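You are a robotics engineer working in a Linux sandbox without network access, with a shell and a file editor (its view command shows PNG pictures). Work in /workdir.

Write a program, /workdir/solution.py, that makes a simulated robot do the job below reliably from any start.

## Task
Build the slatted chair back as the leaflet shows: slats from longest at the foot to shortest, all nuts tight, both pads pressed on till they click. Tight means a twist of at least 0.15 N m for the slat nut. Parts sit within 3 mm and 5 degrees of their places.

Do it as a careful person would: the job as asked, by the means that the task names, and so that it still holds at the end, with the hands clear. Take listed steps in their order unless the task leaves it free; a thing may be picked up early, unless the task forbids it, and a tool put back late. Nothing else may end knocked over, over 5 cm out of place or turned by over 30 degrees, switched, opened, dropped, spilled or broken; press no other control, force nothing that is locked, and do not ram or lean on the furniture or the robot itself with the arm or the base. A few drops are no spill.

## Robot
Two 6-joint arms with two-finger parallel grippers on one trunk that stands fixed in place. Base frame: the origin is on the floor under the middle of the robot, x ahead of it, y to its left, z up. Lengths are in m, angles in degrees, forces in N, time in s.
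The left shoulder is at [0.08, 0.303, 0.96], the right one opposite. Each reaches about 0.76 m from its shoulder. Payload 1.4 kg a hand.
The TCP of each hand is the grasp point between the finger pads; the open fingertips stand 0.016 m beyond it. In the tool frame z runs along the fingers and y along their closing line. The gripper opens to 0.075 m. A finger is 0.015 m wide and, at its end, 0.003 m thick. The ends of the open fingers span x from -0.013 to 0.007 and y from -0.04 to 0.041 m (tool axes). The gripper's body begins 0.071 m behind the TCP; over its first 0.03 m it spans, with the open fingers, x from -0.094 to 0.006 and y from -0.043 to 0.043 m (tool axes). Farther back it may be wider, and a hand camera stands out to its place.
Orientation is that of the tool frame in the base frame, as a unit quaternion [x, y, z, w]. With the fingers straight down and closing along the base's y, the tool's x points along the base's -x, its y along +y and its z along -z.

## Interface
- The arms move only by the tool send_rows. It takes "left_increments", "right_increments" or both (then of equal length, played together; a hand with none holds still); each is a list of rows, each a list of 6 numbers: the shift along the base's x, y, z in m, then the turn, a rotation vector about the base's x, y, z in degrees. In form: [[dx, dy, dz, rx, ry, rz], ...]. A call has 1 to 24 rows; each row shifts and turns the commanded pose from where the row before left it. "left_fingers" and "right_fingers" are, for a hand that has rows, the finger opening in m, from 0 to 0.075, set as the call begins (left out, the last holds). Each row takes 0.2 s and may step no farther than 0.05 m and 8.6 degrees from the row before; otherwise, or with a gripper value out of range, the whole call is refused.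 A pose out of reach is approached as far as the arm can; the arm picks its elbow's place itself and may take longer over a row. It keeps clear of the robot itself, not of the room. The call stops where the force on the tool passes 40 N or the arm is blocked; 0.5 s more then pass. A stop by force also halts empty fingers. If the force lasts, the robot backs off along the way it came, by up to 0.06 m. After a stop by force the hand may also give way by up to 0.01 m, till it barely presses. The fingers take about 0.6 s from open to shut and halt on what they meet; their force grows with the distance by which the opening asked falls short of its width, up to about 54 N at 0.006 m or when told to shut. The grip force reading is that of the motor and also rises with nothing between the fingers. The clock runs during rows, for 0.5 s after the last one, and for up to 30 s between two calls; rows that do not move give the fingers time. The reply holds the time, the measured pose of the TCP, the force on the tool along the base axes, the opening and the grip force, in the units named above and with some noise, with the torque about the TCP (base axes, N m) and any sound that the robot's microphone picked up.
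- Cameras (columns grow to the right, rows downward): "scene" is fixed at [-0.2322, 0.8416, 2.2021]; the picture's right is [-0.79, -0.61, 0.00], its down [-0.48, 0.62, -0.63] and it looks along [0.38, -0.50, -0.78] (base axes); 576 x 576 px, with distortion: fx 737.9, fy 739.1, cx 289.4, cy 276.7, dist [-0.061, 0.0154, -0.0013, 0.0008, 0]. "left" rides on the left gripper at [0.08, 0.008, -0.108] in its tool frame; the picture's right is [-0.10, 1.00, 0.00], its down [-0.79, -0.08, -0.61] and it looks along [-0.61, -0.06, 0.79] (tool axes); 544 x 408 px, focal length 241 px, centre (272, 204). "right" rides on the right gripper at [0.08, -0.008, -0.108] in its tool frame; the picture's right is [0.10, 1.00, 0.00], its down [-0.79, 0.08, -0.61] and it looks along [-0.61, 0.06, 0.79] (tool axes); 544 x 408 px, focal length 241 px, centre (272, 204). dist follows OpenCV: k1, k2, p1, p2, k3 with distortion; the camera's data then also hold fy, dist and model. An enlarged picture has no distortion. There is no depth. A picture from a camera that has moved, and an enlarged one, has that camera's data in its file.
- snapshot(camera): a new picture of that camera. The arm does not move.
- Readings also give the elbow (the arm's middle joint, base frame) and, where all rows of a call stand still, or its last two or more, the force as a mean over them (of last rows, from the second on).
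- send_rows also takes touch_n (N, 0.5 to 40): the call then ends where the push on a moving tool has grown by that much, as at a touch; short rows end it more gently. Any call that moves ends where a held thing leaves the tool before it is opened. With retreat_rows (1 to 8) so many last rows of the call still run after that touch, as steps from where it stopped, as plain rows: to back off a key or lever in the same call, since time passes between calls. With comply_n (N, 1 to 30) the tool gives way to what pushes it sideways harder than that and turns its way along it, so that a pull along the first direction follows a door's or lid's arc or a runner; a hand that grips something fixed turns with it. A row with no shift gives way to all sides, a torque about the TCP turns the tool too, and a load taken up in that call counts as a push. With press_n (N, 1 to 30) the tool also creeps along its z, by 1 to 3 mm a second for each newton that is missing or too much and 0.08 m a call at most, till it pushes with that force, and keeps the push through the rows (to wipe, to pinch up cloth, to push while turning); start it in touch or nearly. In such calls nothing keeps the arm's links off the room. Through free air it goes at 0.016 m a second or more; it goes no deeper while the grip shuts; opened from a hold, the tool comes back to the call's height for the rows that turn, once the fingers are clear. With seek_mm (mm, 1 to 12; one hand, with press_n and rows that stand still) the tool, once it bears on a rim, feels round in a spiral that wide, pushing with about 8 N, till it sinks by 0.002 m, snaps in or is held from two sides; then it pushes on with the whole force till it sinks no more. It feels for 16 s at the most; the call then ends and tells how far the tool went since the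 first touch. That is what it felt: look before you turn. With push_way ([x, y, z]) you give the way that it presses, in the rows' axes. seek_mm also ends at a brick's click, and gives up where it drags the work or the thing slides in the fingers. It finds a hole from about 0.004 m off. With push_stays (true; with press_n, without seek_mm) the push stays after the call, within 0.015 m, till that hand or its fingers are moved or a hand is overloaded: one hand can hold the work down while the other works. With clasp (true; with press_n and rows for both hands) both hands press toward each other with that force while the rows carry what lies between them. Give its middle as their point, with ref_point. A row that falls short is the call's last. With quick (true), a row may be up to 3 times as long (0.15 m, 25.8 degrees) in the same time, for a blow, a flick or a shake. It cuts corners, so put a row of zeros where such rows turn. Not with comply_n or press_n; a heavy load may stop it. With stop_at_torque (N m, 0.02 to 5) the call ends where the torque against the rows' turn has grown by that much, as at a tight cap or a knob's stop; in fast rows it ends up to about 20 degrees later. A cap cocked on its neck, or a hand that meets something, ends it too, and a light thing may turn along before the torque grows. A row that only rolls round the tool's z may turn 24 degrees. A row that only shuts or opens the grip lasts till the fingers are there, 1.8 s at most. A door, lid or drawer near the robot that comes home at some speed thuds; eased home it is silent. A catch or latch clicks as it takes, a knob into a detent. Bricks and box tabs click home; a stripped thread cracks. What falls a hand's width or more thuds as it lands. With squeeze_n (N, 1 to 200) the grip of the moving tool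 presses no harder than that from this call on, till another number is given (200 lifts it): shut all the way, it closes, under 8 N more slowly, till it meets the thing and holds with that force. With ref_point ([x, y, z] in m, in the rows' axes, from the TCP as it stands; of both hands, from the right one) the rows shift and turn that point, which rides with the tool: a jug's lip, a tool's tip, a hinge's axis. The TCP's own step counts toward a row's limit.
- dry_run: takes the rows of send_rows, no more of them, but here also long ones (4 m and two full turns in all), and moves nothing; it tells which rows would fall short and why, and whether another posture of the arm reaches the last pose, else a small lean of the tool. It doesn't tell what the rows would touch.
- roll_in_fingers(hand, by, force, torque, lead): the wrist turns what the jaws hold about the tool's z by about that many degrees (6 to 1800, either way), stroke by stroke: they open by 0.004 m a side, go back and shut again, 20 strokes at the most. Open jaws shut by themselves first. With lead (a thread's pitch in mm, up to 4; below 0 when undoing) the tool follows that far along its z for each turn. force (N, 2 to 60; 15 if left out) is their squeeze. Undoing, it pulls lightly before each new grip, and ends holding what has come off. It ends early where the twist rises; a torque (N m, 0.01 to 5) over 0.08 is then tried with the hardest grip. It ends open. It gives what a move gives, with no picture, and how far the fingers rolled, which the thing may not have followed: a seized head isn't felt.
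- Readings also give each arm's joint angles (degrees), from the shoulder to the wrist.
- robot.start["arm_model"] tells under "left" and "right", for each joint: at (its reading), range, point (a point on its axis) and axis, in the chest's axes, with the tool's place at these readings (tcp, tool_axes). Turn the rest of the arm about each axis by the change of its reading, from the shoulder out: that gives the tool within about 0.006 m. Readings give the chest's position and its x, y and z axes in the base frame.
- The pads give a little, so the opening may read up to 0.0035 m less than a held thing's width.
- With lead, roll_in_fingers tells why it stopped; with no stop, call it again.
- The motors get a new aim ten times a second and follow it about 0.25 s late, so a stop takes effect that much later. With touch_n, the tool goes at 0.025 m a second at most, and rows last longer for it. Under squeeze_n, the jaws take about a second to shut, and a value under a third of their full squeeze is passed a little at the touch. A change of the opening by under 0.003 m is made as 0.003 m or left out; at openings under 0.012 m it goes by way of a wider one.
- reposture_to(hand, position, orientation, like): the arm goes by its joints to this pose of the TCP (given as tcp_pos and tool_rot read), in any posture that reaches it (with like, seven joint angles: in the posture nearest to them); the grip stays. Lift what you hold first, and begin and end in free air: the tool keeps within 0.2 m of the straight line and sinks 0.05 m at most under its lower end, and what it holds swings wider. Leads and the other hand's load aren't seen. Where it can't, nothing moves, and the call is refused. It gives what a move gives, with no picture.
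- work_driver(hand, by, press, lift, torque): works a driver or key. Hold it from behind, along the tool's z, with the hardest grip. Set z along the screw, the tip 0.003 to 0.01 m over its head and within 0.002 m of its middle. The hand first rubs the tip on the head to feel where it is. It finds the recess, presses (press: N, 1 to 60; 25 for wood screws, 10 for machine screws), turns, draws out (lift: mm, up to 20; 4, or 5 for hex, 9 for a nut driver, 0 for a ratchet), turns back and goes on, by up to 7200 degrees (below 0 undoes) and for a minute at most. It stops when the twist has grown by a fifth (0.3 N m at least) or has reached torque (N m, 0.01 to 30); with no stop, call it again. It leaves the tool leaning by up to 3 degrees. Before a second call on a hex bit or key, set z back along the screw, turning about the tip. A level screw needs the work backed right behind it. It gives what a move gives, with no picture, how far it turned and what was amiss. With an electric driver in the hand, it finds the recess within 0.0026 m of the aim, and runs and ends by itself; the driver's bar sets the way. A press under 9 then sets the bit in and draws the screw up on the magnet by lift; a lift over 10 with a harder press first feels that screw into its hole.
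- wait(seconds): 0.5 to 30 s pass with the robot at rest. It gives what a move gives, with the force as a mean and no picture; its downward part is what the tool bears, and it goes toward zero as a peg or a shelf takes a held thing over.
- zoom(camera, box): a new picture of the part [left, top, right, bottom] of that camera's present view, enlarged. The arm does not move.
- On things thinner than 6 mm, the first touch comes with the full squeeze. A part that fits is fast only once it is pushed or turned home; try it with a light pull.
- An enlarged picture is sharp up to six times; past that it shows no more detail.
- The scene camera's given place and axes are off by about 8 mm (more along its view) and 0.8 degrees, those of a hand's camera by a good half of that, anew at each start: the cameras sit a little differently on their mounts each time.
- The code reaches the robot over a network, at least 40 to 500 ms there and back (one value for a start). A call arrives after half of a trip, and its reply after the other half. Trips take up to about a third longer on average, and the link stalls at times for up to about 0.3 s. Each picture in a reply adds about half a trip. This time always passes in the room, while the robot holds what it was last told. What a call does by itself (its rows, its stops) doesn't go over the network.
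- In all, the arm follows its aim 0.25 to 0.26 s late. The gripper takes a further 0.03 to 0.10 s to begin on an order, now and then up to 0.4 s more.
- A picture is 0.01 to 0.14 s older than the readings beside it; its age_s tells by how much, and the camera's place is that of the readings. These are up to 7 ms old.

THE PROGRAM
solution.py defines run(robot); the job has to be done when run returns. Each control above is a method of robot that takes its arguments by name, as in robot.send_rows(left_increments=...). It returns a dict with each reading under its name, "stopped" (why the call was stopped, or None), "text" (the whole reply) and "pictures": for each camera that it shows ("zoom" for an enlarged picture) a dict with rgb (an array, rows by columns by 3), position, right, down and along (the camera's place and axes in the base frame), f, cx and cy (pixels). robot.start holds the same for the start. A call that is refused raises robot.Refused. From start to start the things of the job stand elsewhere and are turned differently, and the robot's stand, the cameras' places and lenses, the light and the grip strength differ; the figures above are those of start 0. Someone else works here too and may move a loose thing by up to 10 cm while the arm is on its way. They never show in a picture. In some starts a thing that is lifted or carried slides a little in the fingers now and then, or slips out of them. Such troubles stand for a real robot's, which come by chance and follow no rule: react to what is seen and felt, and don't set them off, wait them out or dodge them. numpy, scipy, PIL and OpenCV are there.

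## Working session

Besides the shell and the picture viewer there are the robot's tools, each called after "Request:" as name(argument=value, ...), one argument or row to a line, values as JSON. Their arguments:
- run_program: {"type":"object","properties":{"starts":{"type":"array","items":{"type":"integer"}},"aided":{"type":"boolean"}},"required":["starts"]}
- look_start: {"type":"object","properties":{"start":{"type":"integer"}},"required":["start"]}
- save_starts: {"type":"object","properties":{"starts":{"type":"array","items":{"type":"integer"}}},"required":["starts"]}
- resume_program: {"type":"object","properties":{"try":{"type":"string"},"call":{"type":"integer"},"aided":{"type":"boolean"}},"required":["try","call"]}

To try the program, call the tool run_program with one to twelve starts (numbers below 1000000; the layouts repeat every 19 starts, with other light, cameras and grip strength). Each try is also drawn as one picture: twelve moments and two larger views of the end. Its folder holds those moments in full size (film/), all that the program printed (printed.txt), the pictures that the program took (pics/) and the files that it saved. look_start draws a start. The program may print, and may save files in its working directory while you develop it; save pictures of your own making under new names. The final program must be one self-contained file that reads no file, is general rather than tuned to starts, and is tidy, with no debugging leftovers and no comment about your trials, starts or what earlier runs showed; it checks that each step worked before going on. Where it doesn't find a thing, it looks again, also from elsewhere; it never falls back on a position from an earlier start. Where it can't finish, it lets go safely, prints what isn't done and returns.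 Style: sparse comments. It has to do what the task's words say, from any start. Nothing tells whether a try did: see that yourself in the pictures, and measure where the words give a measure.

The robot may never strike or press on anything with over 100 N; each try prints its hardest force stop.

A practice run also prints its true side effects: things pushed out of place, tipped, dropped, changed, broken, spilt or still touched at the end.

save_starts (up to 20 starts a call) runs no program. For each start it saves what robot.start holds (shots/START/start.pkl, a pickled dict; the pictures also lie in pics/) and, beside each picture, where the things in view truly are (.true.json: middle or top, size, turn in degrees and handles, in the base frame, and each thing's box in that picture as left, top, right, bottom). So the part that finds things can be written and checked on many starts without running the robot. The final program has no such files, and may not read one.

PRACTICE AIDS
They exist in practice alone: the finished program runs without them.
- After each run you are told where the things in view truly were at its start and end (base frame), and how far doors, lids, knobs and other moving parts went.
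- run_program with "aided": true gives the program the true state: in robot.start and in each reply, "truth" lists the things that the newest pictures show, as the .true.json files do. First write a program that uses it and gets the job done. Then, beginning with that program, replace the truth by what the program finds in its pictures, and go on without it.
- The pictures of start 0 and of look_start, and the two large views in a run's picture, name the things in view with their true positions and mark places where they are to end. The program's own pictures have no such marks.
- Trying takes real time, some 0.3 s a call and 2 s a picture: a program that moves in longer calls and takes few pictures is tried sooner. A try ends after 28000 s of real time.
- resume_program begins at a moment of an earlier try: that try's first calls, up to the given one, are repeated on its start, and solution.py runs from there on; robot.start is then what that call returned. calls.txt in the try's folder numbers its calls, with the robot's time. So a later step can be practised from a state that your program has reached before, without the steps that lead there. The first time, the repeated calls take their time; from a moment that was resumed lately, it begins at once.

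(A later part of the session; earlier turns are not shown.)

```bash
cd /workdir; cat src/d_arm.py src/e_parts.py
```

```text
class Trouble(Exception):
    """A step did not work."""


class Chain:
    """The arm as its motors read it."""

    def __init__(self, start, hand):
        model, chest = start['arm_model'][hand], np.round(start['chest position'], 3)
        self.used = [j for j, axis in enumerate(model['axis']) if np.any(axis)]
        self.at = np.radians(model['at'])[self.used]
        self.low, self.high = np.radians(model['range'])[self.used].T
        self.point = np.array(model['point'])[self.used] + chest
        self.axis = unit(np.array(model['axis'])[self.used])
        self.tool = pose(Rotation.from_matrix(np.array(model['tool_axes']).T).as_matrix(), model['tcp'] + chest)

    def forward(self, q, jacobian=False):
        R, t, points, axes = np.eye(3), np.zeros(3), [], []
        for p, a, angle in zip(self.point, self.axis, q - self.at):
            points.append(R @ p + t)
            axes.append(R @ a)
            R = R @ rot(a * angle)
            t = points[-1] - R @ p
        T = pose(R, t) @ self.tool
        return (T, np.c_[np.cross(axes, T[:3, 3] - points), axes].T) if jacobian else T

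    def solve(self, T, q):
        for k in range(20):
            F, J = self.forward(q, True)
            e = gap(T, F)
            if np.abs(e).max() < 1e-6:
                return q
            d = J.T @ np.linalg.solve(J @ J.T + 1e-7 * np.eye(6), e)
            q = q + d * min(1, .6 / np.abs(d).max())
            if q[2] < 20 * DEG and k > 4:
                break
            q[2] = max(q[2], 20 * DEG)
        return None


class Arm:
    BASE, JOINTS, MOUNT, SLACK = (slice(k, k + 6) for k in range(0, 24, 6))
    USUAL = np.r_[np.zeros(18), np.array([.12, 0, 0, 0, .12, .12]) * DEG]
    SPREAD = np.r_[[8 * MM] * 3, [1 * DEG] * 3, [2.5 * DEG] * 6, [5 * MM] * 3, [.6 * DEG] * 3,
                   np.array([.06, .02, .02, .03, .06, .06]) * DEG]

    def __init__(self, link, name):
        self.link, self.name, self.chain = link, name, Chain(link.reply, name)
        self.side = 1 if name == 'left' else -1
        self.mount = shift(80, 8 * self.side, -108) @ turn(z=5.6 * self.side) @ turn(y=-37.74) @ turn(z=90)
        self.eye, self.eye_doubt = self.mount.copy(), 8
        self.errors, self.wood = self.USUAL.copy(), np.array([-.25, -.07, 5.])
        self.q, self.aim = self.chain.at.copy(), self.chain.at.copy()
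        self.play, self.way = np.zeros(6), np.zeros(6)
        self.bias, self.lag = np.zeros(6), np.array([.27, 1.1, .6, .55, .55, .5]) * DEG
        self.doubt = np.tile(np.diag([.3, .25]) ** 2, (6, 1, 1))
        self.kick = np.full((2, 6), .2 * DEG)
        self.held = self.grip = None
        self.astray = False
        self.read(link.reply)

    def read(self, reply):
        def value(key):
            return np.array(reply[f'{self.name}_{key}'])
        self.note(pose(Rotation.from_quat(value('tool_rot')).as_matrix(), value('tcp_pos')),
                  np.radians(value('joint angles'))[self.chain.used], .06)
        self.width = float(value('gripper_width')) / MM
        self.force = np.array(reply.get(f'{self.name}_mean force', value('ft_force')))
        self.torque = value('torque')[2]

    def note(self, T, q, trust):
        """Take the joint angles from the read pose T and the rough angles q."""
        F, J = self.chain.forward(q, True)
        W = np.repeat([.1 * MM, .05 * DEG], 3) ** -2.
        q = q + np.linalg.solve((J.T * W) @ J + np.eye(6) / (trust * DEG) ** 2, J.T @ (W * gap(T, F)))
        self.q, self.play = q, np.clip(self.play + (q - self.q) / (.12 * DEG), -1, 1)

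    def camera(self, q=None, play=None, errors=None):
        q, play = (self.q, self.play) if q is None else (q, play)
        x = self.errors if errors is None else errors
        flange = self.chain.forward(q + x[self.JOINTS] - x[self.SLACK] * play)
        return nudge(np.eye(4), x[self.BASE]) @ flange @ self.mount @ nudge(np.eye(4), x[self.MOUNT])

    def tool(self, q=None):
        return self.camera(q, self.play) @ inv(self.eye)

    def joints(self, T, near=None, margin=0):
        """The motor angles that truly put the tool at T; None if it is out of reach."""
        x, chain = self.errors, self.chain
        flange = inv(nudge(np.eye(4), x[self.BASE])) @ T @ self.eye @ inv(self.mount @ nudge(np.eye(4), x[self.MOUNT]))
        offset = x[self.JOINTS] - x[self.SLACK] * self.play
        if near is None:
            dx, dy = (flange @ shift(z=-200))[:2, 3] - chain.point[0, :2]
            swing = np.arctan2(dy, dx) / DEG
            roll = (heading(flange @ turn(y=180)) - swing + 180) % 360 - 180
            if abs(roll) > 135 or np.hypot(dx, dy) > .6:
                return None
            near = np.radians([-swing * self.side, 45, 75, 60, 90, roll * self.side])
        q = chain.solve(flange, near + offset)
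        if q is None:
            return None
        q -= offset
        x, y, z = (chain.forward(q) @ shift(-38, 0, -86))[:3, 3]
        from_trunk = norm(np.maximum([x - .11, abs(y) - .41, z - .865], 0)) / MM
        low, high = np.maximum(chain.low / DEG + 1.5, [-90, -24, 27, -90, 0, -180]), np.minimum(chain.high / DEG - 1.5, 154)
        room = np.minimum(q / DEG - low, high - q / DEG) / [1, 1, 2, 1, 1, 1]
        return q if room.min() > margin and from_trunk > 130 + 2 * margin else None

    def effort(self, T, margin):
        """How awkward it is to hold the tool at T."""
        q = self.joints(T, margin=margin) if -.48 < T[2, 0] < .3 and abs(T[2, 1]) < .35 else None
        return np.inf if q is None else (q[5] / (130 * DEG)) ** 2 + (max(0, 55 - q[2] / DEG) / 25) ** 2

    def picture(self, call, **arguments):
        pictures = self.link.ask(call, camera=self.name, **arguments)['pictures']
        picture = pictures['zoom' if call == 'zoom' else self.name]
        axes = Rotation.from_matrix(np.c_[picture['right'], picture['down'], picture['along']]).as_matrix()
        self.note(pose(axes, picture['position']) @ inv(self.mount), self.q, .3)
        return View(picture, self)

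    def snapshot(self):
        view = self.picture('snapshot')
        self.wood = view.sort_colours(self.wood)
        return view

    def zoom(self, wide, point, radius):
        P = move(inv(self.camera()), point)
        half = wide.size * np.clip(radius * MM * wide.f / max(P[2], .02) / wide.size[1], 1 / 12, 1 / 2.5)
        middle = np.clip(wide.project(P), half, wide.size - half)
        return self.picture('zoom', box=[int(v) for v in np.r_[middle - half, middle + half]])

    def look(self, point, radius):
        wide = self.snapshot()
        return [wide, self.zoom(wide, point, radius)]

    def send(self, aims, fingers=None, **options):
        frames = [self.chain.forward(q) for q in [self.aim, *aims]]
        rows = [(gap(B, A) / np.repeat([1, DEG], 3)).tolist() for A, B in itertools.pairwise(frames)]
        if fingers is not None:
            options[f'{self.name}_fingers'] = float(np.clip(fingers * MM, 0, .075))
        reply = self.link.call('send_rows', **{f'{self.name}_increments': rows}, **options)
        self.aim = np.array(aims[-1])
        if reply['stopped'] or 'out of reach' in reply['text']:
            self.aim, self.astray = self.q + self.bias * ('now the measured one' not in reply['text']), True
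            return False
        return True

    def rest(self, rows=3, **options):
        return self.send([self.aim] * rows, **options)

    def steps(self, a, b, mm):
        e = gap(self.chain.forward(b), self.chain.forward(a))
        size = max(norm(e[:3]) / MM, norm(e[3:]) / DEG * 5, np.abs(b - a).max() / DEG * 3.5)
        n = max(1, int(np.ceil(size / mm)))
        return [a + (b - a) * (k + 1) / n for k in range(n)]

    def follow(self, path, speed=38, still=3, free=True, wait=0, **options):
        """Run through the joint angles of path, aiming beyond them by as much as friction holds each joint back."""
        aims, last = [self.aim] * (1 + wait), self.q
        for q in path:
            moving = np.abs(q - last) > .03 * DEG
            self.way = np.where(moving, np.sign(q - last), self.way)
            ahead = self.bias + self.lag * self.way * np.where(moving, 1, .6)
            if np.abs(last + ahead - aims[-1]).max() > .6 * DEG:
                aims += self.steps(aims[-1], last + ahead, 38)
            aims += self.steps(aims[-1], q + ahead, speed)
            before, last = last, q
        aims = aims[1:] + aims[-1:] * still
        if not all(self.send(part, **options) for part in np.array_split(aims, (len(aims) + 23) // 24)):
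            return False
        if free and still > 1 and not self.astray:
            self.learn(before)
        return True

    def learn(self, before):
        """Update each joint's friction and sag from where it came to rest."""
        for j in np.where((self.q - before) * self.way > .1 * DEG)[0]:
            h, P = np.array([1, self.way[j]]), self.doubt[j] + np.diag([.04, .015]) ** 2
            gain = P @ h / (h @ P @ h + .2 ** 2)
            self.doubt[j] = P - np.outer(gain, h @ P)
            miss = self.aim[j] - self.q[j] - self.bias[j] - self.lag[j] * self.way[j]
            self.bias[j] += gain[0] * miss
            self.lag[j] = np.clip(self.lag[j] + gain[1] * miss, .1 * DEG, 3 * DEG)

    def reset(self):
        """Give the robot a known aim again; only in free air."""
        aim, like = self.q + self.bias, np.zeros(7)
        T, like[self.chain.used] = self.chain.forward(aim), aim / DEG
        self.link.call('reposture_to', hand=self.name, position=T[:3, 3].tolist(), like=like.tolist(),
                       orientation=Rotation.from_matrix(T[:3, :3]).as_quat().tolist())
        self.aim, self.astray = aim, False

    def line(self, start, T):
        """Joint angles along the straight line from the angles start to the pose T."""
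        end = self.joints(T)
        if end is None:
            raise Trouble(f'the {self.name} hand does not reach')
        first, path = self.tool(start), []
        n = int(max(norm(T[:3, 3] - first[:3, 3]) / .075, np.abs(end - start).max() / (21 * DEG))) + 1
        for t in np.arange(1, n) / n:
            q = start + t * (end - start)
            straight = self.joints(pose(self.tool(q)[:3, :3], first[:3, 3] + t * (T - first)[:3, 3]), q)
            path.append(q if straight is None else straight)
        return path + [end]

    def go(self, *poses, **options):
        path = [self.q]
        for T in poses:
            path += self.line(path[-1], T)
        return self.follow(path[1:], **options)

    def jacobian(self, grip):
        here = self.tool() @ grip
        return np.array([gap(self.tool(self.q + 1e-3 * d) @ grip, here) for d in np.eye(6)]).T / 1e-3

    def pulse(self, step):
        """Turn joints by less than friction allows in a steady move, with a brief pull."""
        way, before, centre = np.sign(step), self.q, self.q + self.bias
        j = (way > 0).astype(int), np.arange(6)
        self.way = np.zeros(6)
        self.send([centre + way * (self.lag + self.kick[j]) + 2.5 * step, centre])
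        self.kick[j] = np.minimum(self.kick[j] + np.clip(way * (step - self.q + before), -.15 * DEG, .2 * DEG), 1.2 * DEG)

    def land(self, T, grip, beyond=3):
        """Aim with the wrist, then lower the point grip of the tool through T with the shoulder alone."""
        for tolerance in np.linspace(.22, .5, 10):
            e, J = gap(T, self.tool() @ grip), self.jacobian(grip)
            miss, step = e - J[:, 1] * e[2] / J[2, 1], np.zeros(6)
            square = abs(miss[5]) < .9 * DEG
            if square and norm(miss[:2]) < tolerance * MM:
                break
            axes, joints = ([0, 1, 2], [1, 3, 4]) if square else ([0, 1, 2, 5], [1, 3, 4, 5])
            step[joints] = np.linalg.solve(J[np.ix_(axes, joints)], e[axes])
            step[1] = 0
            self.pulse(np.clip(step, -.8 * DEG, .8 * DEG) * (np.abs(step) > .04 * DEG))
        self.way = np.zeros(6)
        self.follow([self.q + np.eye(6)[1] * (e[2] - beyond * MM) / J[2, 1]], speed=2.5, still=2, free=False)

    def press(self, newtons, until_click=False):
        """Push straight down, harder and harder, until the hand bears with this force."""
        while self.force[2] < newtons and not (until_click and self.link.clicks):
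            deeper = self.joints(shift(z=-np.clip(newtons - self.force[2], 4, 9)) @ self.tool(self.aim), self.aim)
            if deeper is None or (self.tool() - self.tool(deeper))[2, 3] > .12:
                return
            if not self.send(self.steps(self.aim, deeper, 4.6) + [deeper] * 2):
                raise Trouble(f'the {self.name} arm was stopped while it pressed')


class Link:
    def __init__(self, robot):
        self.robot, self.reply, self.clicks = robot, robot.start, 0
        self.arms = [Arm(self, name) for name in ('left', 'right')]

    def ask(self, name, **arguments):
        try:
            reply = getattr(self.robot, name)(**arguments)
        except self.robot.Refused as refusal:
            raise Trouble(f'the robot refused: {refusal}') from refusal
        self.clicks += len(re.findall('heard:.*(snap|click)', reply['text']))
        return reply

    def call(self, name, **arguments):
        self.reply = self.ask(name, **arguments)
        for arm in self.arms:
            arm.read(self.reply)
        return self.reply
@dataclass(eq=False)
class Kind:
    """Lengths in mm: middle and rest are the usual heights of its outline and its bottom above the table."""
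    name: str
    shape: Shape
    colour: str
    size: tuple
    middle: float
    rest: float
    period: int
    squeeze: float = 200
    yaws: tuple = (0, 180)
    tilts: tuple = (0,)
    leans: tuple = (0,)
    tips: tuple = (2.5,)

    def width(self, grip):
        return self.size[int(abs(grip[1, 0]) < .7)]

    def grips(self):
        """The ways to take it: its pose in the tool frame before and after the fingers shut, and a cost."""
        for yaw, tilt, lean, tips in itertools.product(self.yaws, self.tilts, self.leans, self.tips):
            height = tips + 6 * np.sin(abs(tilt) * DEG)
            before = shift(z=height + 33 * np.sin(abs(lean) * DEG)) @ down(yaw, tilt, lean) @ shift(z=-16)
            after = shift(z=height) @ down(yaw, tilt) @ shift(z=-16)
            yield inv(before), inv(after), (tilt / 25) ** 2 + abs(lean) / 4 + (tips - self.tips[0]) / 4


SPINE = Kind('spine', spine_shape(), 'grey', (363, 56), 14, 0, 360, tilts=(0, 10, 20), leans=(0, -5, 5), tips=(4,))
BUFFER = Kind('buffer', buffer_shape(), 'black', (36, 32), 11, 3, 180, 20, (0, 90, 180, 270), (0, 10, 20))
NUT = Kind('nut', nut_shape(), 'grey', (25, 25), 24, 13, 45, 30, range(0, 360, 45), leans=(0, -5, 5), tips=(3.5,))
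PAD = Kind('pad', pad_shape(), 'black', (74, 52), 27, 9, 180, 30, tilts=(0, 10, 20), leans=range(-15, 16, 3), tips=(3,))
SLATS = [Kind(f'{name} slat', slat_shape(length, keys), 'teal', (length, 40), 32, 21, 180,
              tilts=(0, 8, 15, 20, 25), tips=(-4, .7))
         for name, length, keys in (('extra long', 320, (-KEY_AT, KEY_AT)), ('long', 284, ()), ('medium', 248, ()),
                                    ('short', 212, ()))]


@dataclass(eq=False)
class Step:
    """One part and its seat on the spine, or on the part of the step base.

    The part meets its post travel mm above the seat and, until it is fastened, stands proud mm above it.
    rests are places on the spine where it can wait for a new grip.
    """
    name: str
    kind: Kind
    seat: np.ndarray
    travel: float
    rests: list
    proud: int = 0
    base: 'Step' = None


def leaflet():
    slat, nut, pad = BAR_TOP + BUFFER_HEIGHT, BAR_TOP + BUFFER_HEIGHT + SLAT_HEIGHT + 1, KEY_FOOT + 1

    def on_slats(out, rise):
        incline = (bow(out + 20) - bow(out - 20)) / 40 / DEG
        return [shift(x, 0, slat + SLAT_HEIGHT) @ turn(z=90 * way) @ shift(out, 0, rise) @ turn(y=-incline)
                for x in POSTS[1:] for way in (-1, 1)]
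    on_bar = [shift(x + 40, 0, BAR_TOP) @ turn(z=yaw) for x in POSTS[:3] for yaw in (0, 90)]
    on_foot = [shift(-161, 0, FOOT_TOP) @ turn(z=90)]
    buffers = [Step(f'buffer {k + 1}', BUFFER, shift(x, 0, BAR_TOP), POST_TOP - BAR_TOP, on_bar) for k, x in enumerate(POSTS)]
    slats = [Step(kind.name, kind, shift(x, 0, slat) @ turn(z=90), POST_TOP - slat, on_foot) for kind, x in zip(SLATS, POSTS)]
    nuts = [Step(f'nut {k + 1}', NUT, shift(x, 0, nut), STUD_TOP - nut, on_slats(36, .2), 6) for k, x in enumerate(POSTS)]
    pads = [Step(f'pad {k + 1}', PAD, shift(x, 0, pad), KEY_TOP - pad, on_slats(57, 2.8), 2, slats[0])
            for k, x in enumerate((KEY_AT, -KEY_AT))]
    return buffers + slats + nuts + pads


def recognise(views, kind, T, reach, others=(), fresh=False):
    """The best fit of a part within about reach mm of T, or None; fresh if T comes from its colour alone."""
    long = kind.size[0] > 100
    height, tilt = (8, 2 if long else 8) if fresh else (4, 1 if long else 4)
    prior = spread(np.eye(3), np.array([reach, reach, height]), np.array([tilt, tilt, 10]))
    yaws = range(0, kind.period, 15) if kind is NUT or (fresh and not long) else (-2, 0, 2) if fresh else (0,)
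    guesses = [T] + slide(views[not long], kind.shape, [T @ turn(z=yaw) for yaw in yaws], reach, others)[:3]
    fits = [fit(views, kind.shape, guess, prior, others, (5, 3, 1.5, 1)) for guess in guesses]
    fits = [f for f in fits if f.count > 60 and f.score > (.6 if long else .68)
            and (colour_match(views[0], kind, f.T, others, .7 * (not fresh)) > .6 or (f.score > .72 and not fresh))]
    if not fits:
        return None
    best = max(fits, key=lambda f: f.score)
    ray = (best.T - views[0].T)[:3, 3]
    flat = pose(p=ray / ray[2] * (T - best.T)[2, 3]) @ level(best.T)
    flat = fit(views, kind.shape, flat, spread(np.eye(3), np.array([reach, reach, 3]), np.array([.4, .4, 10])), others)
    return flat if flat.score > best.score - .025 else best


def find_spine(view, table):
    """The spine, wholly in sight anywhere in a wide picture, however wrong the camera's pose still is."""
    (inside, _), (outside, _) = SPINE.shape.probes

    def share(colour, points, poses):
        return np.prod(view.probe(colour, np.array([move(T, points) for T in poses])), 0).mean(1)
    guesses = [pose(p=(patch - view.T)[:3, 3] * far) @ patch @ shift(along, across) @ turn(z=yaw + end)
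               for patch in patches(view, SPINE, table, 3) for far in np.arange(-.25, .16, .05)
               for along in range(-75, 76, 15) for across in (-10, 0, 10) for yaw in (-4, 0, 4) for end in (0, 180)]
    if not guesses:
        return None
    scores = share('grey', inside, guesses) + share('table', outside, guesses)
    fits = [fit([view], SPINE.shape, guess, spread(np.eye(3), 20, 5), (), (10, 6, 4, 2, 1))
            for guess in slide(view, SPINE.shape, [guesses[k] for k in np.argsort(-scores)[:20]], 15)[:6]]
    fits = [f for f in fits if f.score > .55 and share('grey', inside, [f.T]) > .7
            and share('table', outside, [f.T]) > .55]
    return max(fits, key=lambda f: f.score, default=None)


class Calibration:
    """Finds the true kinematics of both arms, and the spine, from views of the spine."""

    def __init__(self, arms, spine):
        self.arms, self.spine, self.sights = arms, level(spine), []
        self.covariance = np.diag(np.r_[Arm.SPREAD, Arm.SPREAD, [.03] * 3, .1] ** 2)

    def add(self, arm, view, found):
        noise = np.linalg.inv(found.information + np.eye(6)) + spread(np.eye(3), .5, .12)
        weight = np.linalg.cholesky(np.linalg.inv(noise)).T
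        self.sights.append((arm, view.q, view.play, inv(view.T) @ found.T, weight))

    def jacobian(self, arm, q, play, seen):
        """How the spine's place as seen, less its true place, changes with each unknown."""
        here, J, first = arm.camera(q, play) @ seen, np.zeros((6, 52)), 24 * self.arms.index(arm)
        for k, d in enumerate(np.eye(24) * 1e-5):
            J[:, first + k] = gap(arm.camera(q, play, arm.errors + d) @ seen, here) / 1e-5
        J[[0, 1, 2, 5], range(48, 52)] = -1
        return gap(here, self.spine), J

    def solve(self, rounds):
        """Returns how far each view is off, in standard deviations."""
        prior = np.r_[Arm.SPREAD, Arm.SPREAD, [1] * 4] ** -2.
        for _ in range(rounds):
            H = np.diag(prior)
            b = prior * np.r_[np.ravel([Arm.USUAL - arm.errors for arm in self.arms]), np.zeros(4)]
            terms = [(weight @ e, weight @ J) for *sight, weight in self.sights for e, J in [self.jacobian(*sight)]]
            trust = np.ones(len(terms))
            for _ in range(5):
                self.covariance = np.linalg.inv(H + sum(t * J.T @ J for t, (_, J) in zip(trust, terms)))
                step = self.covariance @ (b - sum(t * J.T @ e for t, (e, J) in zip(trust, terms)))
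                off = np.array([norm(e + J @ step) for e, J in terms])
                trust = 1 / (1 + (off / 4) ** 4)
            for k, arm in enumerate(self.arms):
                arm.errors = arm.errors + step[24 * k:24 * k + 24]
            self.spine = nudge(self.spine, np.r_[step[48:51], 0, 0, step[51]])
        return off

    def doubt(self, arm, q):
        """Covariance of where the spine will be seen from the joint angles q."""
        _, J = self.jacobian(arm, q, arm.play, inv(arm.camera(q, arm.play)) @ self.spine)
        return J @ self.covariance @ J.T


def fit_fingers(arm, views):
    """Find the fingers in pictures that were all taken at the present opening."""
    eye = arm.mount @ nudge(np.eye(4), np.r_[0, 0, 0, arm.errors[Arm.MOUNT][3:]])
    for view in views:
        view.T = eye
        view.cover(eye, arm.width, None)
    shape, prior = fingers_shape(arm.width), spread(np.eye(3), 6, .3)
    guesses = slide(views[0], shape, [shift(*d * np.array([.6, 0, -.8])) for d in (-10, -5, 0, 5, 10)], 14)[:2]
    found = max((fit(views, shape, guess, prior, (), (4, 2, 1)) for guess in guesses), key=lambda f: f.score)
    if found.score < .5:
        raise Trouble(f'the {arm.name} camera does not show its fingers')
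    arm.eye, arm.eye_doubt = inv(found.T) @ eye, 1
```

```bash
cd /workdir; cat src/f_job.py
```

```text
CLEAR = 68


def outline(T, length, width):
    return move(T, ring(length, width, 1, 10, n=2) * MM)


class Bench:
    """Moves the hands over the table and keeps track of what stands on it."""

    def __init__(self, robot):
        self.link = Link(robot)
        self.arms = self.left, self.right = self.link.arms
        self.spine, self.origin, self.table, self.fitted = None, None, .74, {}
        self.lost, self.dropped = False, None

    def things(self, but=None):
        """The spine and what is on it, as shapes with their poses."""
        parts = [(step.kind.shape, self.spine @ T) for step, T in self.fitted.items() if step is not but]
        return [(SPINE.shape, self.spine)] + parts

    def raised(self, arm, T):
        """The tool pose T at a height where the hand and its load pass over everything, drawn in if need be."""
        lowest = (T @ shift(z=16))[2, 3] - 3 * MM
        if arm.held:
            lowest = min(lowest, (T @ arm.grip)[2, 3])
        clear = CLEAR + 26 * any(step.kind is PAD for step in self.fitted)
        T = pose(p=UP * max(0, self.table + clear * MM - lowest)) @ T
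        inward = unit(np.r_[arm.chain.point[0, :2] - T[:2, 3], 0])
        return next((U for d in range(0, 80, 4) if arm.joints(U := pose(p=inward * d * MM) @ T) is not None), T)

    def go(self, arm, *poses, **options):
        arrived = arm.go(*poses, **options)
        if arm.held and arm.width < arm.held.size[1] - 8:
            name, arm.held, self.dropped = arm.held.name, None, arm.tool()[:2, 3]
            raise Trouble(f'the {name} slipped out of the {arm.name} hand')
        if not arrived:
            raise Trouble(f'the {arm.name} arm was stopped on its way')

    def rise(self, arm, still=0, **options):
        here = arm.tool()
        high, halfway = self.raised(arm, here), shift(z=18) @ here
        if high[2, 3] > here[2, 3] + 6 * MM:
            poses = [halfway, high] if high[2, 3] > halfway[2, 3] and arm.joints(halfway) is not None else [high]
            self.go(arm, *poses, still=still, **options)
        if arm.astray:
            arm.reset()

    def travel(self, arm, T, still=5, **options):
        other = self.arms[arm is self.left]
        if norm((other.tool() - T)[:2, 3]) < .36 or other.tool()[1, 3] * other.side < .22:
            self.park(other)
        self.rise(arm)
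        self.go(arm, self.raised(arm, T), still=still, **options)

    def park(self, arm):
        self.rise(arm)
        self.go(arm, pose(p=[.22, .58 * arm.side, np.clip(arm.tool()[2, 3], .88, .93)]) @ down(50 * arm.side), still=0)

    def look_over(self, arm, points, heights=(.17,), **options):
        """A wide picture, from high up, that has the points clear of the fingers as far as can be."""
        choices, middle = [], points.mean(0)
        for yaw, tilt, lean in itertools.product(range(-90, 91, 45), (0, 10, 20), (-8, 0, 8)):
            R = down(yaw, tilt, lean)
            eye = R @ arm.eye
            ray = eye[:3, :3] @ [0, -.42, 1]
            for height, back in itertools.product(heights, (0, .04, .08, .14)):
                p = middle - eye[:3, 3] + ray * (self.table + height + eye[2, 3] - middle[2]) / ray[2]
                T = pose(p=p + back * unit(np.r_[arm.chain.point[0, :2] - p[:2], 0])) @ R
                P = move(inv(T @ arm.eye), points)
                worst = np.maximum(np.abs(P[:, 0]) / P[:, 2], np.abs(P[:, 1] / P[:, 2] + .44) / .34).max()
                choices.append((max(worst, .85) + abs(yaw) / 900 + abs(lean) / 200 + tilt / 400 + back + height, T))
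        for _, T in sorted(choices, key=lambda choice: choice[0]):
            if T[0, 3] > .2 and arm.joints(T, margin=4) is not None:
                self.travel(arm, T, **options)
                return arm.snapshot()
        raise Trouble(f'the {arm.name} camera has no view of that place')

    def search_spine(self, arm, **options):
        spots = [(.41, 0), (.48, .04), (.34, .04), (.41, -.1), (.41, .12), (.54, 0), (.27, 0)]
        places = [self.spine] * (self.spine is not None) + [pose(p=[*spot, self.table]) @ turn(z=90) for spot in spots]
        for place in places:
            view = self.look_over(arm, outline(place, 400, 130), **options)
            if found := find_spine(view, self.table):
                return view, found
        raise Trouble('the spine is not to be seen')

    def calibrate(self):
        self.park(self.left)
        self.park(self.right)
        calibration = None
        for arm in self.arms:
            arm.errors = Arm.USUAL.copy()
            view, found = self.search_spine(arm, fingers=40)
            calibration = calibration or Calibration(self.arms, found.T)
            calibration.add(arm, view, found)
            calibration.solve(3)
            self.spine, self.table = calibration.spine, calibration.spine[2, 3]
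            views, candidates = [], self.viewpoints(arm)
            for _ in range(14):
                doubts = [calibration.doubt(arm, q) for q in candidates]
                k = int(np.argmax([np.linalg.slogdet(P + spread(np.eye(3), .5, .12))[1] for P in doubts]))
                self.go(arm, arm.tool(candidates.pop(k)), still=5)
                view, P = arm.snapshot(), doubts[k] + spread(np.eye(3), 1, .3)
                views.append(view)
                guess = slide(view, SPINE.shape, [calibration.spine], min(30, 3 * np.trace(P[:3, :3]) ** .5 / MM))
                found = fit([view], SPINE.shape, (guess or [calibration.spine])[0], 4 * P, (), (8, 5, 3, 2, 1))
                if found.score < .62:
                    found = find_spine(view, self.table)
                if found:
                    calibration.add(arm, view, found)
                    off = calibration.solve(2)
                if sum(sight[0] is arm for sight in calibration.sights) > 10:
                    break
            fit_fingers(arm, [arm.zoom(view, (arm.tool() @ shift(z=4))[:3, 3], 30)] + views)
        self.spine, self.table = calibration.spine, calibration.spine[2, 3]
        if len(off) < 16 or np.mean(off > 8) > .2:
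            raise Trouble('the views of the spine do not agree')
        self.origin = self.spine[:2, 3].copy()

    def viewpoints(self, arm):
        """Joint angles of many different poses from which the camera sees most of the spine."""
        random, found = np.random.default_rng(1), []
        landmarks = move(self.spine, np.c_[np.r_[POSTS, -160], np.zeros(5), np.full(5, 20)] * MM)
        for _ in range(4000):
            offset = random.uniform([-.2, -.12, .115], [.02, .3, .19]) * [1, arm.side, 1]
            T = pose(p=self.spine[:3, 3] + offset) @ down(*random.uniform([-110, -12, -10], [110, 28, 10]))
            P = move(inv(T @ arm.eye), landmarks)
            in_sight = (np.abs(P[:, 0]) < P[:, 2]) & (P[:, 1] > -.72 * P[:, 2]) & (P[:, 1] < 0)
            if in_sight.sum() > 3 and T[0, 3] > .22 and (q := arm.joints(T, margin=4)) is not None:
                found.append(q)
            if len(found) == 50:
                break
        return found

    def see_spine(self, arm, views, reach=4, loose=(), but=None):
        """Take the spine's pose afresh from these pictures."""
        others = self.things(but)[1:] + list(loose) + ([(arm.held.shape, arm.tool() @ arm.grip)] if arm.held else [])
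        flat = pose(p=[*self.spine[:2, 3], self.table]) @ turn(z=heading(self.spine))
        for reach in (reach, 30):
            guesses = [flat] if reach < 5 else slide(views[0], SPINE.shape, [flat @ turn(z=a) for a in range(-9, 10, 3)], reach, others)
            prior = spread(np.eye(3), np.array([reach, reach, 2]), np.array([.4, .4, reach / 4]))
            for guess in guesses[:3]:
                guess = pose(p=[*guess[:2, 3], self.table]) @ turn(z=heading(guess))
                found = fit(views, SPINE.shape, guess, prior, others, (5, 3, 1.5, 1))
                if found.score > .55 and found.count > 80:
                    self.spine = found.T
                    return
        self.lost = True
        raise Trouble('the spine is not where it was')

    def see_grip(self, arm, views):
        """Take the held part's pose in the fingers afresh from these pictures."""
        kind, tool = arm.held, arm.tool()
        views = views if kind in SLATS else views[-1:]
        prior = spread(tool, np.array([4, .8, 4]), np.array([2, 8, 10 if kind is NUT else 1.5]))
        fits = []
        for reach, swings in ((8, (0,)), (22, range(-36, 37, 6))):
            guesses = [tool @ turn(y=swing) @ arm.grip @ turn(z=yaw) for swing in swings
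                       for yaw in ((0, -15, 15) if kind is NUT else (0,))]
            guesses = guesses[:3] + slide(views[-1], kind.shape, guesses, reach)[:reach // 5]
            fits += [fit(views, kind.shape, guess, prior, self.things(), (4, 2.5, 1.5, 1)) for guess in guesses]
            found = max(fits, key=lambda f: f.score)
            if found.score > .68:
                break
        if found.score < .5:
            raise Trouble(f'the {kind.name} is not to be seen in the {arm.name} hand')
        spin = round(heading(inv(found.T) @ tool @ arm.grip) / kind.period) * kind.period
        arm.grip = inv(tool) @ found.T @ turn(z=spin)
```

```bash
cd /workdir; cat src/g_job.py
```

```text
def cheapest(options):
    return min(options, key=lambda option: option[0], default=(np.inf, None, None))


class Job(Bench):
    def __init__(self, robot):
        super().__init__(robot)
        self.steps, self.done = leaflet(), []
        self.waiting, self.shunned, self.failures = None, [], 0

    def seat(self, step):
        return self.spine @ self.fitted.get(step.base, np.eye(4)) @ step.seat

    def holding(self, arm, T, width, margin, but=None):
        """The effort of the tool pose T, unless the hand would touch the assembly there."""
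        effort = arm.effort(T, margin)
        if effort < np.inf:
            points = move(T, hand_points(width))
            if any(shape.touches(move(inv(U), points), .3) for shape, U in self.things(but)):
                return np.inf
        return effort

    def placing(self, arm, kind, grip, place, margin=2):
        """The easiest way to put a held part at place: its effort and the part's pose."""
        options = []
        for yaw in range(0, 360, kind.period):
            T = place @ turn(z=yaw) @ inv(grip)
            effort = self.holding(arm, T, kind.width(grip) + 8, margin)
            if effort < np.inf:
                effort += arm.effort(shift(z=25) @ T, margin)
            options.append((effort, place @ turn(z=yaw)))
        return cheapest(options)

    def seating(self, arm, step, grip, margin=2):
        return self.placing(arm, step.kind, grip, self.seat(step), margin)

    def picks(self, kind, T, view=None):
        """The ways to take a part that lies at T, each with its cost."""
        for arm, (before, after, cost) in itertools.product(self.arms, kind.grips()):
            tool, opening = T @ inv(before), kind.width(before) + 16
            cost += self.holding(arm, tool, opening, 1)
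            if cost < np.inf:
                yield cost + (8 * self.crowding(view, kind, T, tool, opening) if view else 0), arm, before, after

    def crowding(self, view, kind, T, tool, opening):
        """How much of the room that the fingertips need is not seen to be free."""
        P = move(tool, np.array([(x, side * (opening / 2 + y), 16) for side in (-1, 1) for x in (-8, 0, 8) for y in (-3, 1, 5)]) * MM)
        (table, seen), (board, _) = view.probe('table', P), view.probe('board', P)
        taken = 1 - np.maximum(table, board * (P[:, 2] > self.table + 10 * MM))
        seen &= ~view.hidden(P, [(kind.shape, T)])
        return np.where(seen, taken, .1).mean()

    def onward(self, step):
        """The places where the part can wait, each with the cost of taking it from there to its seat."""
        found = []
        for rest in step.rests:
            T, corners = self.spine @ rest, ring(*step.kind.size, 5, 5) * MM
            if not any(shape.touches(move(inv(U) @ T, corners), 1) for shape, U in self.things()):
                costs = [cost + 2 * self.seating(arm, step, after)[0] for cost, arm, before, after in self.picks(step.kind, T) if cost < 3]
                found += [(min(costs), rest)] if min(costs, default=np.inf) < np.inf else []
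        return found

    def relaying(self, arm, step, grip, onward, margin=2):
        return cheapest((cost + effort, inv(self.spine) @ T) for cost, rest in onward
                        for effort, T in [self.placing(arm, step.kind, grip, self.spine @ rest, margin)])

    def plan(self, step, T, view):
        """The best hand and grip for a part at T, with a change of grip on the way if that is needed."""
        picks = sorted(self.picks(step.kind, T, view), key=lambda pick: pick[0])[:24]
        best = cheapest((cost + 2 * self.seating(arm, step, after)[0], arm, before, after) for cost, arm, before, after in picks)
        if picks and best[0] > picks[0][0] + 8:
            onward = self.onward(step)
            best = cheapest([best] + [(cost + 5 + self.relaying(arm, step, after, onward)[0], arm, before, after)
                                      for cost, arm, before, after in picks[:10]])
        return best

    def parts_in(self, arm, wide, kind, glimpsed=None):
        """Yields the loose parts of this kind in a wide picture just taken; those half in sight go to glimpsed."""
        taken = [self.spine @ T for step, T in self.fitted.items() if step.kind.colour == kind.colour] + self.shunned
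        for T in patches(wide, kind, self.table, 6):
            T = centred(wide, kind, T) if kind in SLATS else T
            reach = min(norm(T[:2, 3] - other.chain.point[0, :2]) for other in self.arms)
            if reach > .62 or any(norm((T - U)[:2, 3]) < .025 for U in taken):
                continue
            found = None
            if colour_match(wide, kind, T, self.things(), 0) > .5:
                views = [wide, arm.zoom(wide, (T @ shift(z=8))[:3, 3], min(70, kind.size[0] + 10))]
                found = recognise(views, kind, T, 12, self.things(), fresh=True)
            if found:
                yield found.T
            elif glimpsed is not None and not wide.shows(outline(T, *kind.size)) and colour_match(wide, kind, T) > .5:
                glimpsed.append(T)

    def sightings(self, kind):
        """Yields loose parts of this kind with the picture that shows them, looking farther and farther afield."""
        if self.waiting is not None:
            rest, self.waiting = self.waiting, None
            yield self.spine @ rest, None
        side, size = (1, (340, 240)) if kind in SLATS else (-1, (200, 260))
        start = self.origin + [0, .33 * side] if self.dropped is None else self.dropped
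        spots = [self.origin + [x, y] for x in (-.07, .1) for y in np.arange(-.45, .5, .18)]
        areas = [outline(pose(p=[*spot, self.table]), *size) for spot in [start] + sorted(spots, key=lambda spot: norm(spot - start))]
        followed = []
        while areas:
            area, glimpsed = areas.pop(0), []
            arm = self.arms[int(area[:, 1].mean() < 0)]
            wide = self.look_over(arm, area, (.17, .22, .27), fingers=0)
            for T in self.parts_in(arm, wide, kind, glimpsed):
                yield T, wide
            for T in glimpsed[1::-1]:
                if all(norm((T - U)[:2, 3]) > .05 for U in followed):
                    followed.append(T)
                    areas.insert(0, outline(T, *np.add(kind.size, 50)))

    def pick(self, step):
        kind = step.kind
        for T, view in self.sightings(kind):
            cost, arm, before, *_ = self.plan(step, T, view)
            if cost < np.inf:
                break
        else:
            self.shunned.clear()
            raise Trouble(f'no {kind.name} is to be seen within reach')
        for _ in range(4):
            self.travel(arm, T @ inv(before), fingers=kind.width(before) + 16)
            looker, views = arm, arm.look((T @ shift(z=8))[:3, 3], min(55, kind.size[0] + 5))
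            found = recognise(views, kind, T, 8, self.things())
            parts = [found.T] if found else list(self.parts_in(arm, views[0], kind))
            if not parts:
                self.shunned.append(T)
                raise Trouble(f'the {kind.name} is not where it was')
            T = min(parts, key=lambda part: norm((part - T)[:2, 3]))
            cost, arm, before, *after = self.plan(step, T, views[0])
            if cost == np.inf:
                self.shunned.append(T)
                raise Trouble(f'there is no way to take the {kind.name}')
            if found and arm is looker and norm(gap(T @ inv(before), arm.tool())[3:]) < 30 * DEG:
                break
        else:
            self.travel(arm, T @ inv(before), fingers=kind.width(before) + 16)
        self.grasp(arm, kind, T @ inv(before), kind.width(before))
        arm.held, arm.grip, self.dropped = kind, after[0], None
        return arm

    def grasp(self, arm, kind, tool, width):
        above = shift(z=22) @ tool
        self.go(arm, above if arm.joints(above) is not None else self.raised(arm, tool), fingers=width + 16)
        self.go(arm, tool, speed=8)
        if arm.tool()[2, 3] > tool[2, 3] + 3.5 * MM:
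            raise Trouble(f'the fingers do not get down beside the {kind.name}')
        arm.rest(2, fingers=0, squeeze_n=kind.squeeze)
        if not -5 < arm.width - width < 3:
            arm.rest(2, fingers=width + 16)
            raise Trouble(f'the fingers did not close on the {kind.name}')

    def release(self, arm):
        arm.held = None
        arm.rest(2, fingers=arm.width + 10)
        self.rise(arm, still=5)

    def pull_spine(self):
        """Draw the spine towards the robot, so that both hands reach its posts."""
        far = min(100, self.spine[0, 3] / MM - 300)
        if far < 20:
            return
        view = self.look_over(self.right, outline(shift(-far / 2 - 30) @ self.spine, 380, far + 60))
        for far in np.arange(far, 0, -10):
            rim = move(shift(-far - 12) @ self.spine, np.c_[np.r_[-170, -140, POSTS, 160], np.r_[-50, -50, [-28] * 5], np.zeros(7)] * MM)
            table, seen = view.probe('table', rim)
            if seen.sum() > 3 and table[seen].mean() > .7:
                break
        options = []
        for x in POSTS[:3] + 40:
            for cost, arm, before, _ in self.picks(SPINE, self.spine @ shift(x)):
                tool = self.spine @ shift(x) @ inv(before)
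                options.append((cost + abs(x) / 30 + arm.effort(shift(-far - 8) @ tool, 1), arm, inv(self.spine) @ tool))
        cost, arm, hold = cheapest(options)
        if cost == np.inf:
            raise Trouble('the spine is out of reach')
        self.travel(arm, self.spine @ hold, fingers=75)
        self.see_spine(arm, [arm.snapshot()])
        self.grasp(arm, SPINE, self.spine @ hold, SPINE.size[1])
        hold = inv(self.spine) @ arm.tool()
        self.go(arm, shift(-far - 8, 0, 2) @ self.spine @ hold, speed=10, free=False)
        self.spine = arm.tool() @ inv(hold)
        self.go(arm, arm.tool(), free=False)
        self.release(arm)
        self.see_spine(arm, [arm.snapshot()], 10)

    def sight(self, arm, step):
        """Look at the held part and at what it is to go onto."""
        views = arm.look((arm.tool() @ arm.grip @ shift(z=3))[:3, 3], 45 if step.kind is PAD else 32)
        self.see_grip(arm, views)
        self.see_spine(arm, views)
        if step.base:
            others = self.things(step.base) + [(arm.held.shape, arm.tool() @ arm.grip)]
            found = fit(views, step.base.kind.shape, self.spine @ self.fitted[step.base], spread(self.spine, 1, np.array([1, 1, 2])), others)
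            if found.score > .5:
                self.fitted[step.base] = inv(self.spine) @ found.T

    def relay(self, arm, step):
        """Put the part down on the assembly, from where a hand can take it better."""
        cost, rest, *_ = self.relaying(arm, step, arm.grip, self.onward(step), 0)
        if cost == np.inf:
            raise Trouble(f'there is nowhere to put the {step.kind.name} down')
        self.travel(arm, self.spine @ rest @ inv(arm.grip))
        self.sight(arm, step)
        self.go(arm, shift(z=12) @ self.spine @ rest @ inv(arm.grip))
        self.go(arm, shift(z=-1.5) @ self.spine @ rest @ inv(arm.grip), speed=5, free=False)
        self.waiting = inv(self.spine) @ arm.tool() @ arm.grip
        self.release(arm)

    def fetch(self, step):
        """Returns the hand that holds the part in such a way that it can seat it."""
        for _ in range(3):
            arm = next((arm for arm in self.arms if arm.held), None) or self.pick(step)
            self.rise(arm, still=4)
            self.see_grip(arm, arm.look((arm.tool() @ arm.grip)[:3, 3], 45 if step.kind is PAD else 32))
            if self.seating(arm, step, arm.grip, .5 + min(self.failures, 2))[0] < np.inf:
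                return arm
            self.relay(arm, step)
        raise Trouble(f'no hand can bring the {step.kind.name} to its seat')

    def insert(self, arm, step):
        """Bring the held part over its post and lower it until it has gone on."""
        spin = inv(self.seat(step)) @ self.seating(arm, step, arm.grip, .5)[1]

        def place(height):
            return shift(z=step.travel + height) @ self.seat(step) @ spin

        def tool(height):
            return place(height) @ inv(arm.grip)
        self.travel(arm, tool(0))
        self.sight(arm, step)
        self.go(arm, tool(20))
        hover, deeper, height = 4, 0, 20
        for _ in range(9):
            self.go(arm, tool(hover + 8))
            self.go(arm, tool(hover), speed=4, still=4, free=False)
            self.sight(arm, step)
            height = (arm.tool() @ arm.grip - place(0))[2, 3] / MM
            if -3.3 < height < deeper + 1.5 and hover < 8:
                hover += 2.5
                continue
            if height > -3.3:
                ray = (arm.tool() @ arm.grip - arm.camera())[:3, 3]
                arm.land(place(-.8), inv(arm.tool()) @ pose(p=-ray / ray[2] * deeper * MM) @ arm.tool() @ arm.grip)
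            self.go(arm, tool(-9), speed=3, free=False)
            self.sight(arm, step)
            height = (arm.tool() @ arm.grip - place(0))[2, 3] / MM
            if not -3.3 < height < 5:
                break
            deeper = height + .8
        if height > -3.3:
            raise Trouble(f'the {step.kind.name} does not go on')
        if not step.proud:
            self.go(arm, tool(-step.travel - 3), speed=4, free=False)

    def sits(self, step, proud):
        """Look, if need be from several sides, whether the part sits at its seat or up to proud mm above it."""
        arm = min(self.arms, key=lambda arm: norm((arm.tool() - self.seat(step))[:2, 3]))
        for look in range(3):
            if look or norm((arm.tool() - self.seat(step))[:2, 3]) > .05:
                arm = self.look_from(self.seat(step), look)
            views = arm.look((self.seat(step) @ shift(z=6))[:3, 3], 45 if step.kind is PAD else 32)
            self.see_spine(arm, views, loose=[(step.kind.shape, self.seat(step) @ shift(z=proud))], but=step)
            found = recognise(views, step.kind, self.seat(step) @ shift(z=proud), 3 + 3 * look, self.things(step))
            for place in [self.seat(step) @ shift(z=z) for z in range(proud, -1, -2)] if found else []:
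                off, ray = (found.T - place)[:3, 3], unit((place - views[0].T)[:3, 3])
                if (abs(off @ ray) < 10 * MM and norm(np.cross(off, ray)) < (2.3 + proud / 6) * MM
                        and slope(inv(place) @ found.T) < 4.5 + 1.5 * proud):
                    self.fitted[step], self.waiting = inv(self.spine) @ pose(p=-(off @ ray) * ray) @ found.T, None
                    return True
            if found:
                self.waiting = inv(self.spine) @ found.T
        return False

    def look_from(self, place, side):
        """Bring an open hand over the place, turned to one of three sides; returns its arm."""
        options = []
        for arm, yaw, tilt in itertools.product(self.arms, range(-90, 91, 15), (0, 10, 20)):
            T = pose(p=[*place[:2, 3], self.table + .11]) @ down(yaw, tilt)
            options.append((arm.effort(T, 2) + abs(yaw - (0, 60, -60)[side]) / 15 + tilt / 10, arm, T))
        _, arm, T = cheapest(options)
        self.travel(arm, T, fingers=75)
        return arm

    def at_nut(self, step, yaw, lift=0):
        return pose(p=self.seat(step)[:3, 3]) @ shift(z=7 + lift) @ down(yaw) @ shift(z=-16)

    def stroke(self, step):
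        """The hand that turns the nut farthest in one go, and the yaws that it passes."""
        options = []
        for arm in self.arms:
            def reached(yaw):
                return all(arm.joints(self.at_nut(step, yaw, lift), margin=3) is not None for lift in (0, 12))
            x, y = self.seat(step)[:2, 3] - arm.chain.point[0, :2]
            for fine, yaws in itertools.groupby(np.arctan2(y, x) / DEG + np.arange(120, -121, -12), reached):
                yaws = np.array(list(yaws))
                if fine and len(yaws) > 5:
                    options.append((10 * norm((arm.tool() - self.seat(step))[:2, 3]) - len(yaws), arm, yaws))
        if not options:
            raise Trouble('no hand can turn the nut')
        return cheapest(options)[1:]

    def twist(self, arm, step, start, angles, **options):
        """Turn the hand clockwise round the stud by these angles from the pose start; False if it ends early."""
        axis, path = pose(p=self.seat(step)[:3, 3]), [arm.q]
        for angle in angles:
            q = arm.joints(axis @ shift(z=-angle / 250) @ turn(z=-angle) @ inv(axis) @ start, path[-1])
            path += [] if q is None else [q]
        return len(path) > 1 and arm.follow(path[1:], free=False, **options)

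    def feels_tight(self, arm, step, idle):
        start = arm.tool()
        for angle in range(3, 37, 3):
            if not self.twist(arm, step, start, [angle], still=2) or (angle > 9 and arm.torque < idle + .07):
                return False
            if arm.torque > idle + .3:
                return True
        return False

    def tighten(self, step):
        """Screw the nut down stroke by stroke, until the wrist feels that it is tight."""
        (arm, yaws), idle, away = self.stroke(step), [.05], True
        for count in range(24):
            if away:
                self.travel(arm, self.at_nut(step, yaws[0]), fingers=38)
                self.see_spine(arm, [arm.snapshot()])
                self.go(arm, self.at_nut(step, yaws[0], 18), still=0)
                self.go(arm, self.at_nut(step, yaws[0]), speed=8)
            elif count % 3 == 0:
                self.see_spine(arm, [arm.snapshot()])
            arm.rest(1, fingers=0, squeeze_n=42)
            if not 21 < arm.width < 28:
                raise Trouble('the fingers did not close on the nut')
            away = not self.twist(arm, step, arm.tool(), yaws[0] - yaws[1:], speed=66, still=0, quick=True, stop_at_torque=.38)
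            if away:
                tight = self.feels_tight(arm, step, np.median(idle))
                self.release(arm)
                if tight and self.sits(step, 0):
                    return
            else:
                idle.append(arm.torque)
                back = [self.at_nut(step, yaws[0] - turned, lift) for turned, lift in ((25, 11), (0, 9), (0, 6), (0, 3), (0, 0))]
                self.go(arm, shift(z=11) @ arm.tool(), *back, fingers=38, wait=2, speed=110, still=2, quick=True)
        raise Trouble('the nut does not get tight')

    def pointing(self, arm, spot):
        """The tool pose that sets the shut fingertips on a spot of the assembly."""
        options = []
        for yaw, tilt in itertools.product(range(-40, 41, 10), (0, 5, 10)):
            T = pose(p=(self.spine @ spot)[:3, 3]) @ down(yaw, tilt) @ shift(z=-16)
            options.append((abs(yaw) / 45 + (tilt / 10) ** 2 + arm.effort(T, 2) + arm.effort(shift(z=-45) @ T, 0), T))
        cost, T = cheapest(options)
        if cost == np.inf:
            raise Trouble(f'the {arm.name} hand does not reach')
        return T

    def touch(self, arm, spot):
        self.see_spine(arm, [arm.snapshot()])
        self.go(arm, shift(z=13) @ self.pointing(arm, spot))
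        self.go(arm, shift(z=-3) @ self.pointing(arm, spot), speed=5, free=False)

    def click(self, step):
        """Press the pad home with the left hand while the right one keeps the spine from tipping."""
        pad = self.fitted[step] @ shift(z=29)
        bar = shift(POSTS[2] + 40, -12 * np.sign(pad[1, 3]), BAR_TOP)
        self.travel(self.right, self.pointing(self.right, bar), fingers=0)
        self.touch(self.right, bar)
        self.right.press(18)
        self.go(self.left, shift(z=28) @ self.pointing(self.left, pad), fingers=0, still=5)
        self.touch(self.left, pad)
        self.left.press(34, until_click=True)
        self.go(self.left, shift(z=22) @ self.pointing(self.left, pad), still=0)
        self.rise(self.right)
        if not self.link.clicks:
            raise Trouble('the pad does not click')

    def mount(self, step):
        if step not in self.fitted:
            arm = self.fetch(step)
            self.link.clicks = 0
            self.insert(arm, step)
            self.fitted[step] = inv(self.spine) @ self.seat(step)
            self.release(arm)
        if not self.sits(step, step.proud):
            del self.fitted[step]
            self.dropped = self.seat(step)[:2, 3]
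            raise Trouble(f'the {step.kind.name} does not sit on its seat')
        if step.kind is NUT:
            self.tighten(step)
        if step.kind is PAD and not self.link.clicks:
            self.click(step)
        self.done.append(step)

    def recover(self):
        """Get both hands clear and, if the spine was lost from sight, find it again."""
        for arm in self.arms:
            self.rise(arm) if arm.held else self.release(arm)
        if self.lost:
            arm = min(self.arms, key=lambda arm: (bool(arm.held), -arm.side * self.spine[1, 3]))
            self.lost = False
            try:
                self.see_spine(arm, [self.look_over(arm, outline(self.spine, 400, 130))], 10)
            except Trouble:
                self.spine = self.search_spine(arm)[1].T
                self.lost = False

    def attempt(self, action, *arguments):
        for self.failures in range(7):
            try:
                if self.failures:
                    self.recover()
                return action(*arguments)
            except Trouble as trouble:
                print(f'Trying again: {trouble}.')
        raise Trouble('it went wrong too often')

    def build(self):
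        self.attempt(self.calibrate)
        self.attempt(self.pull_spine)
        for step in self.steps:
            self.attempt(self.mount, step)
```

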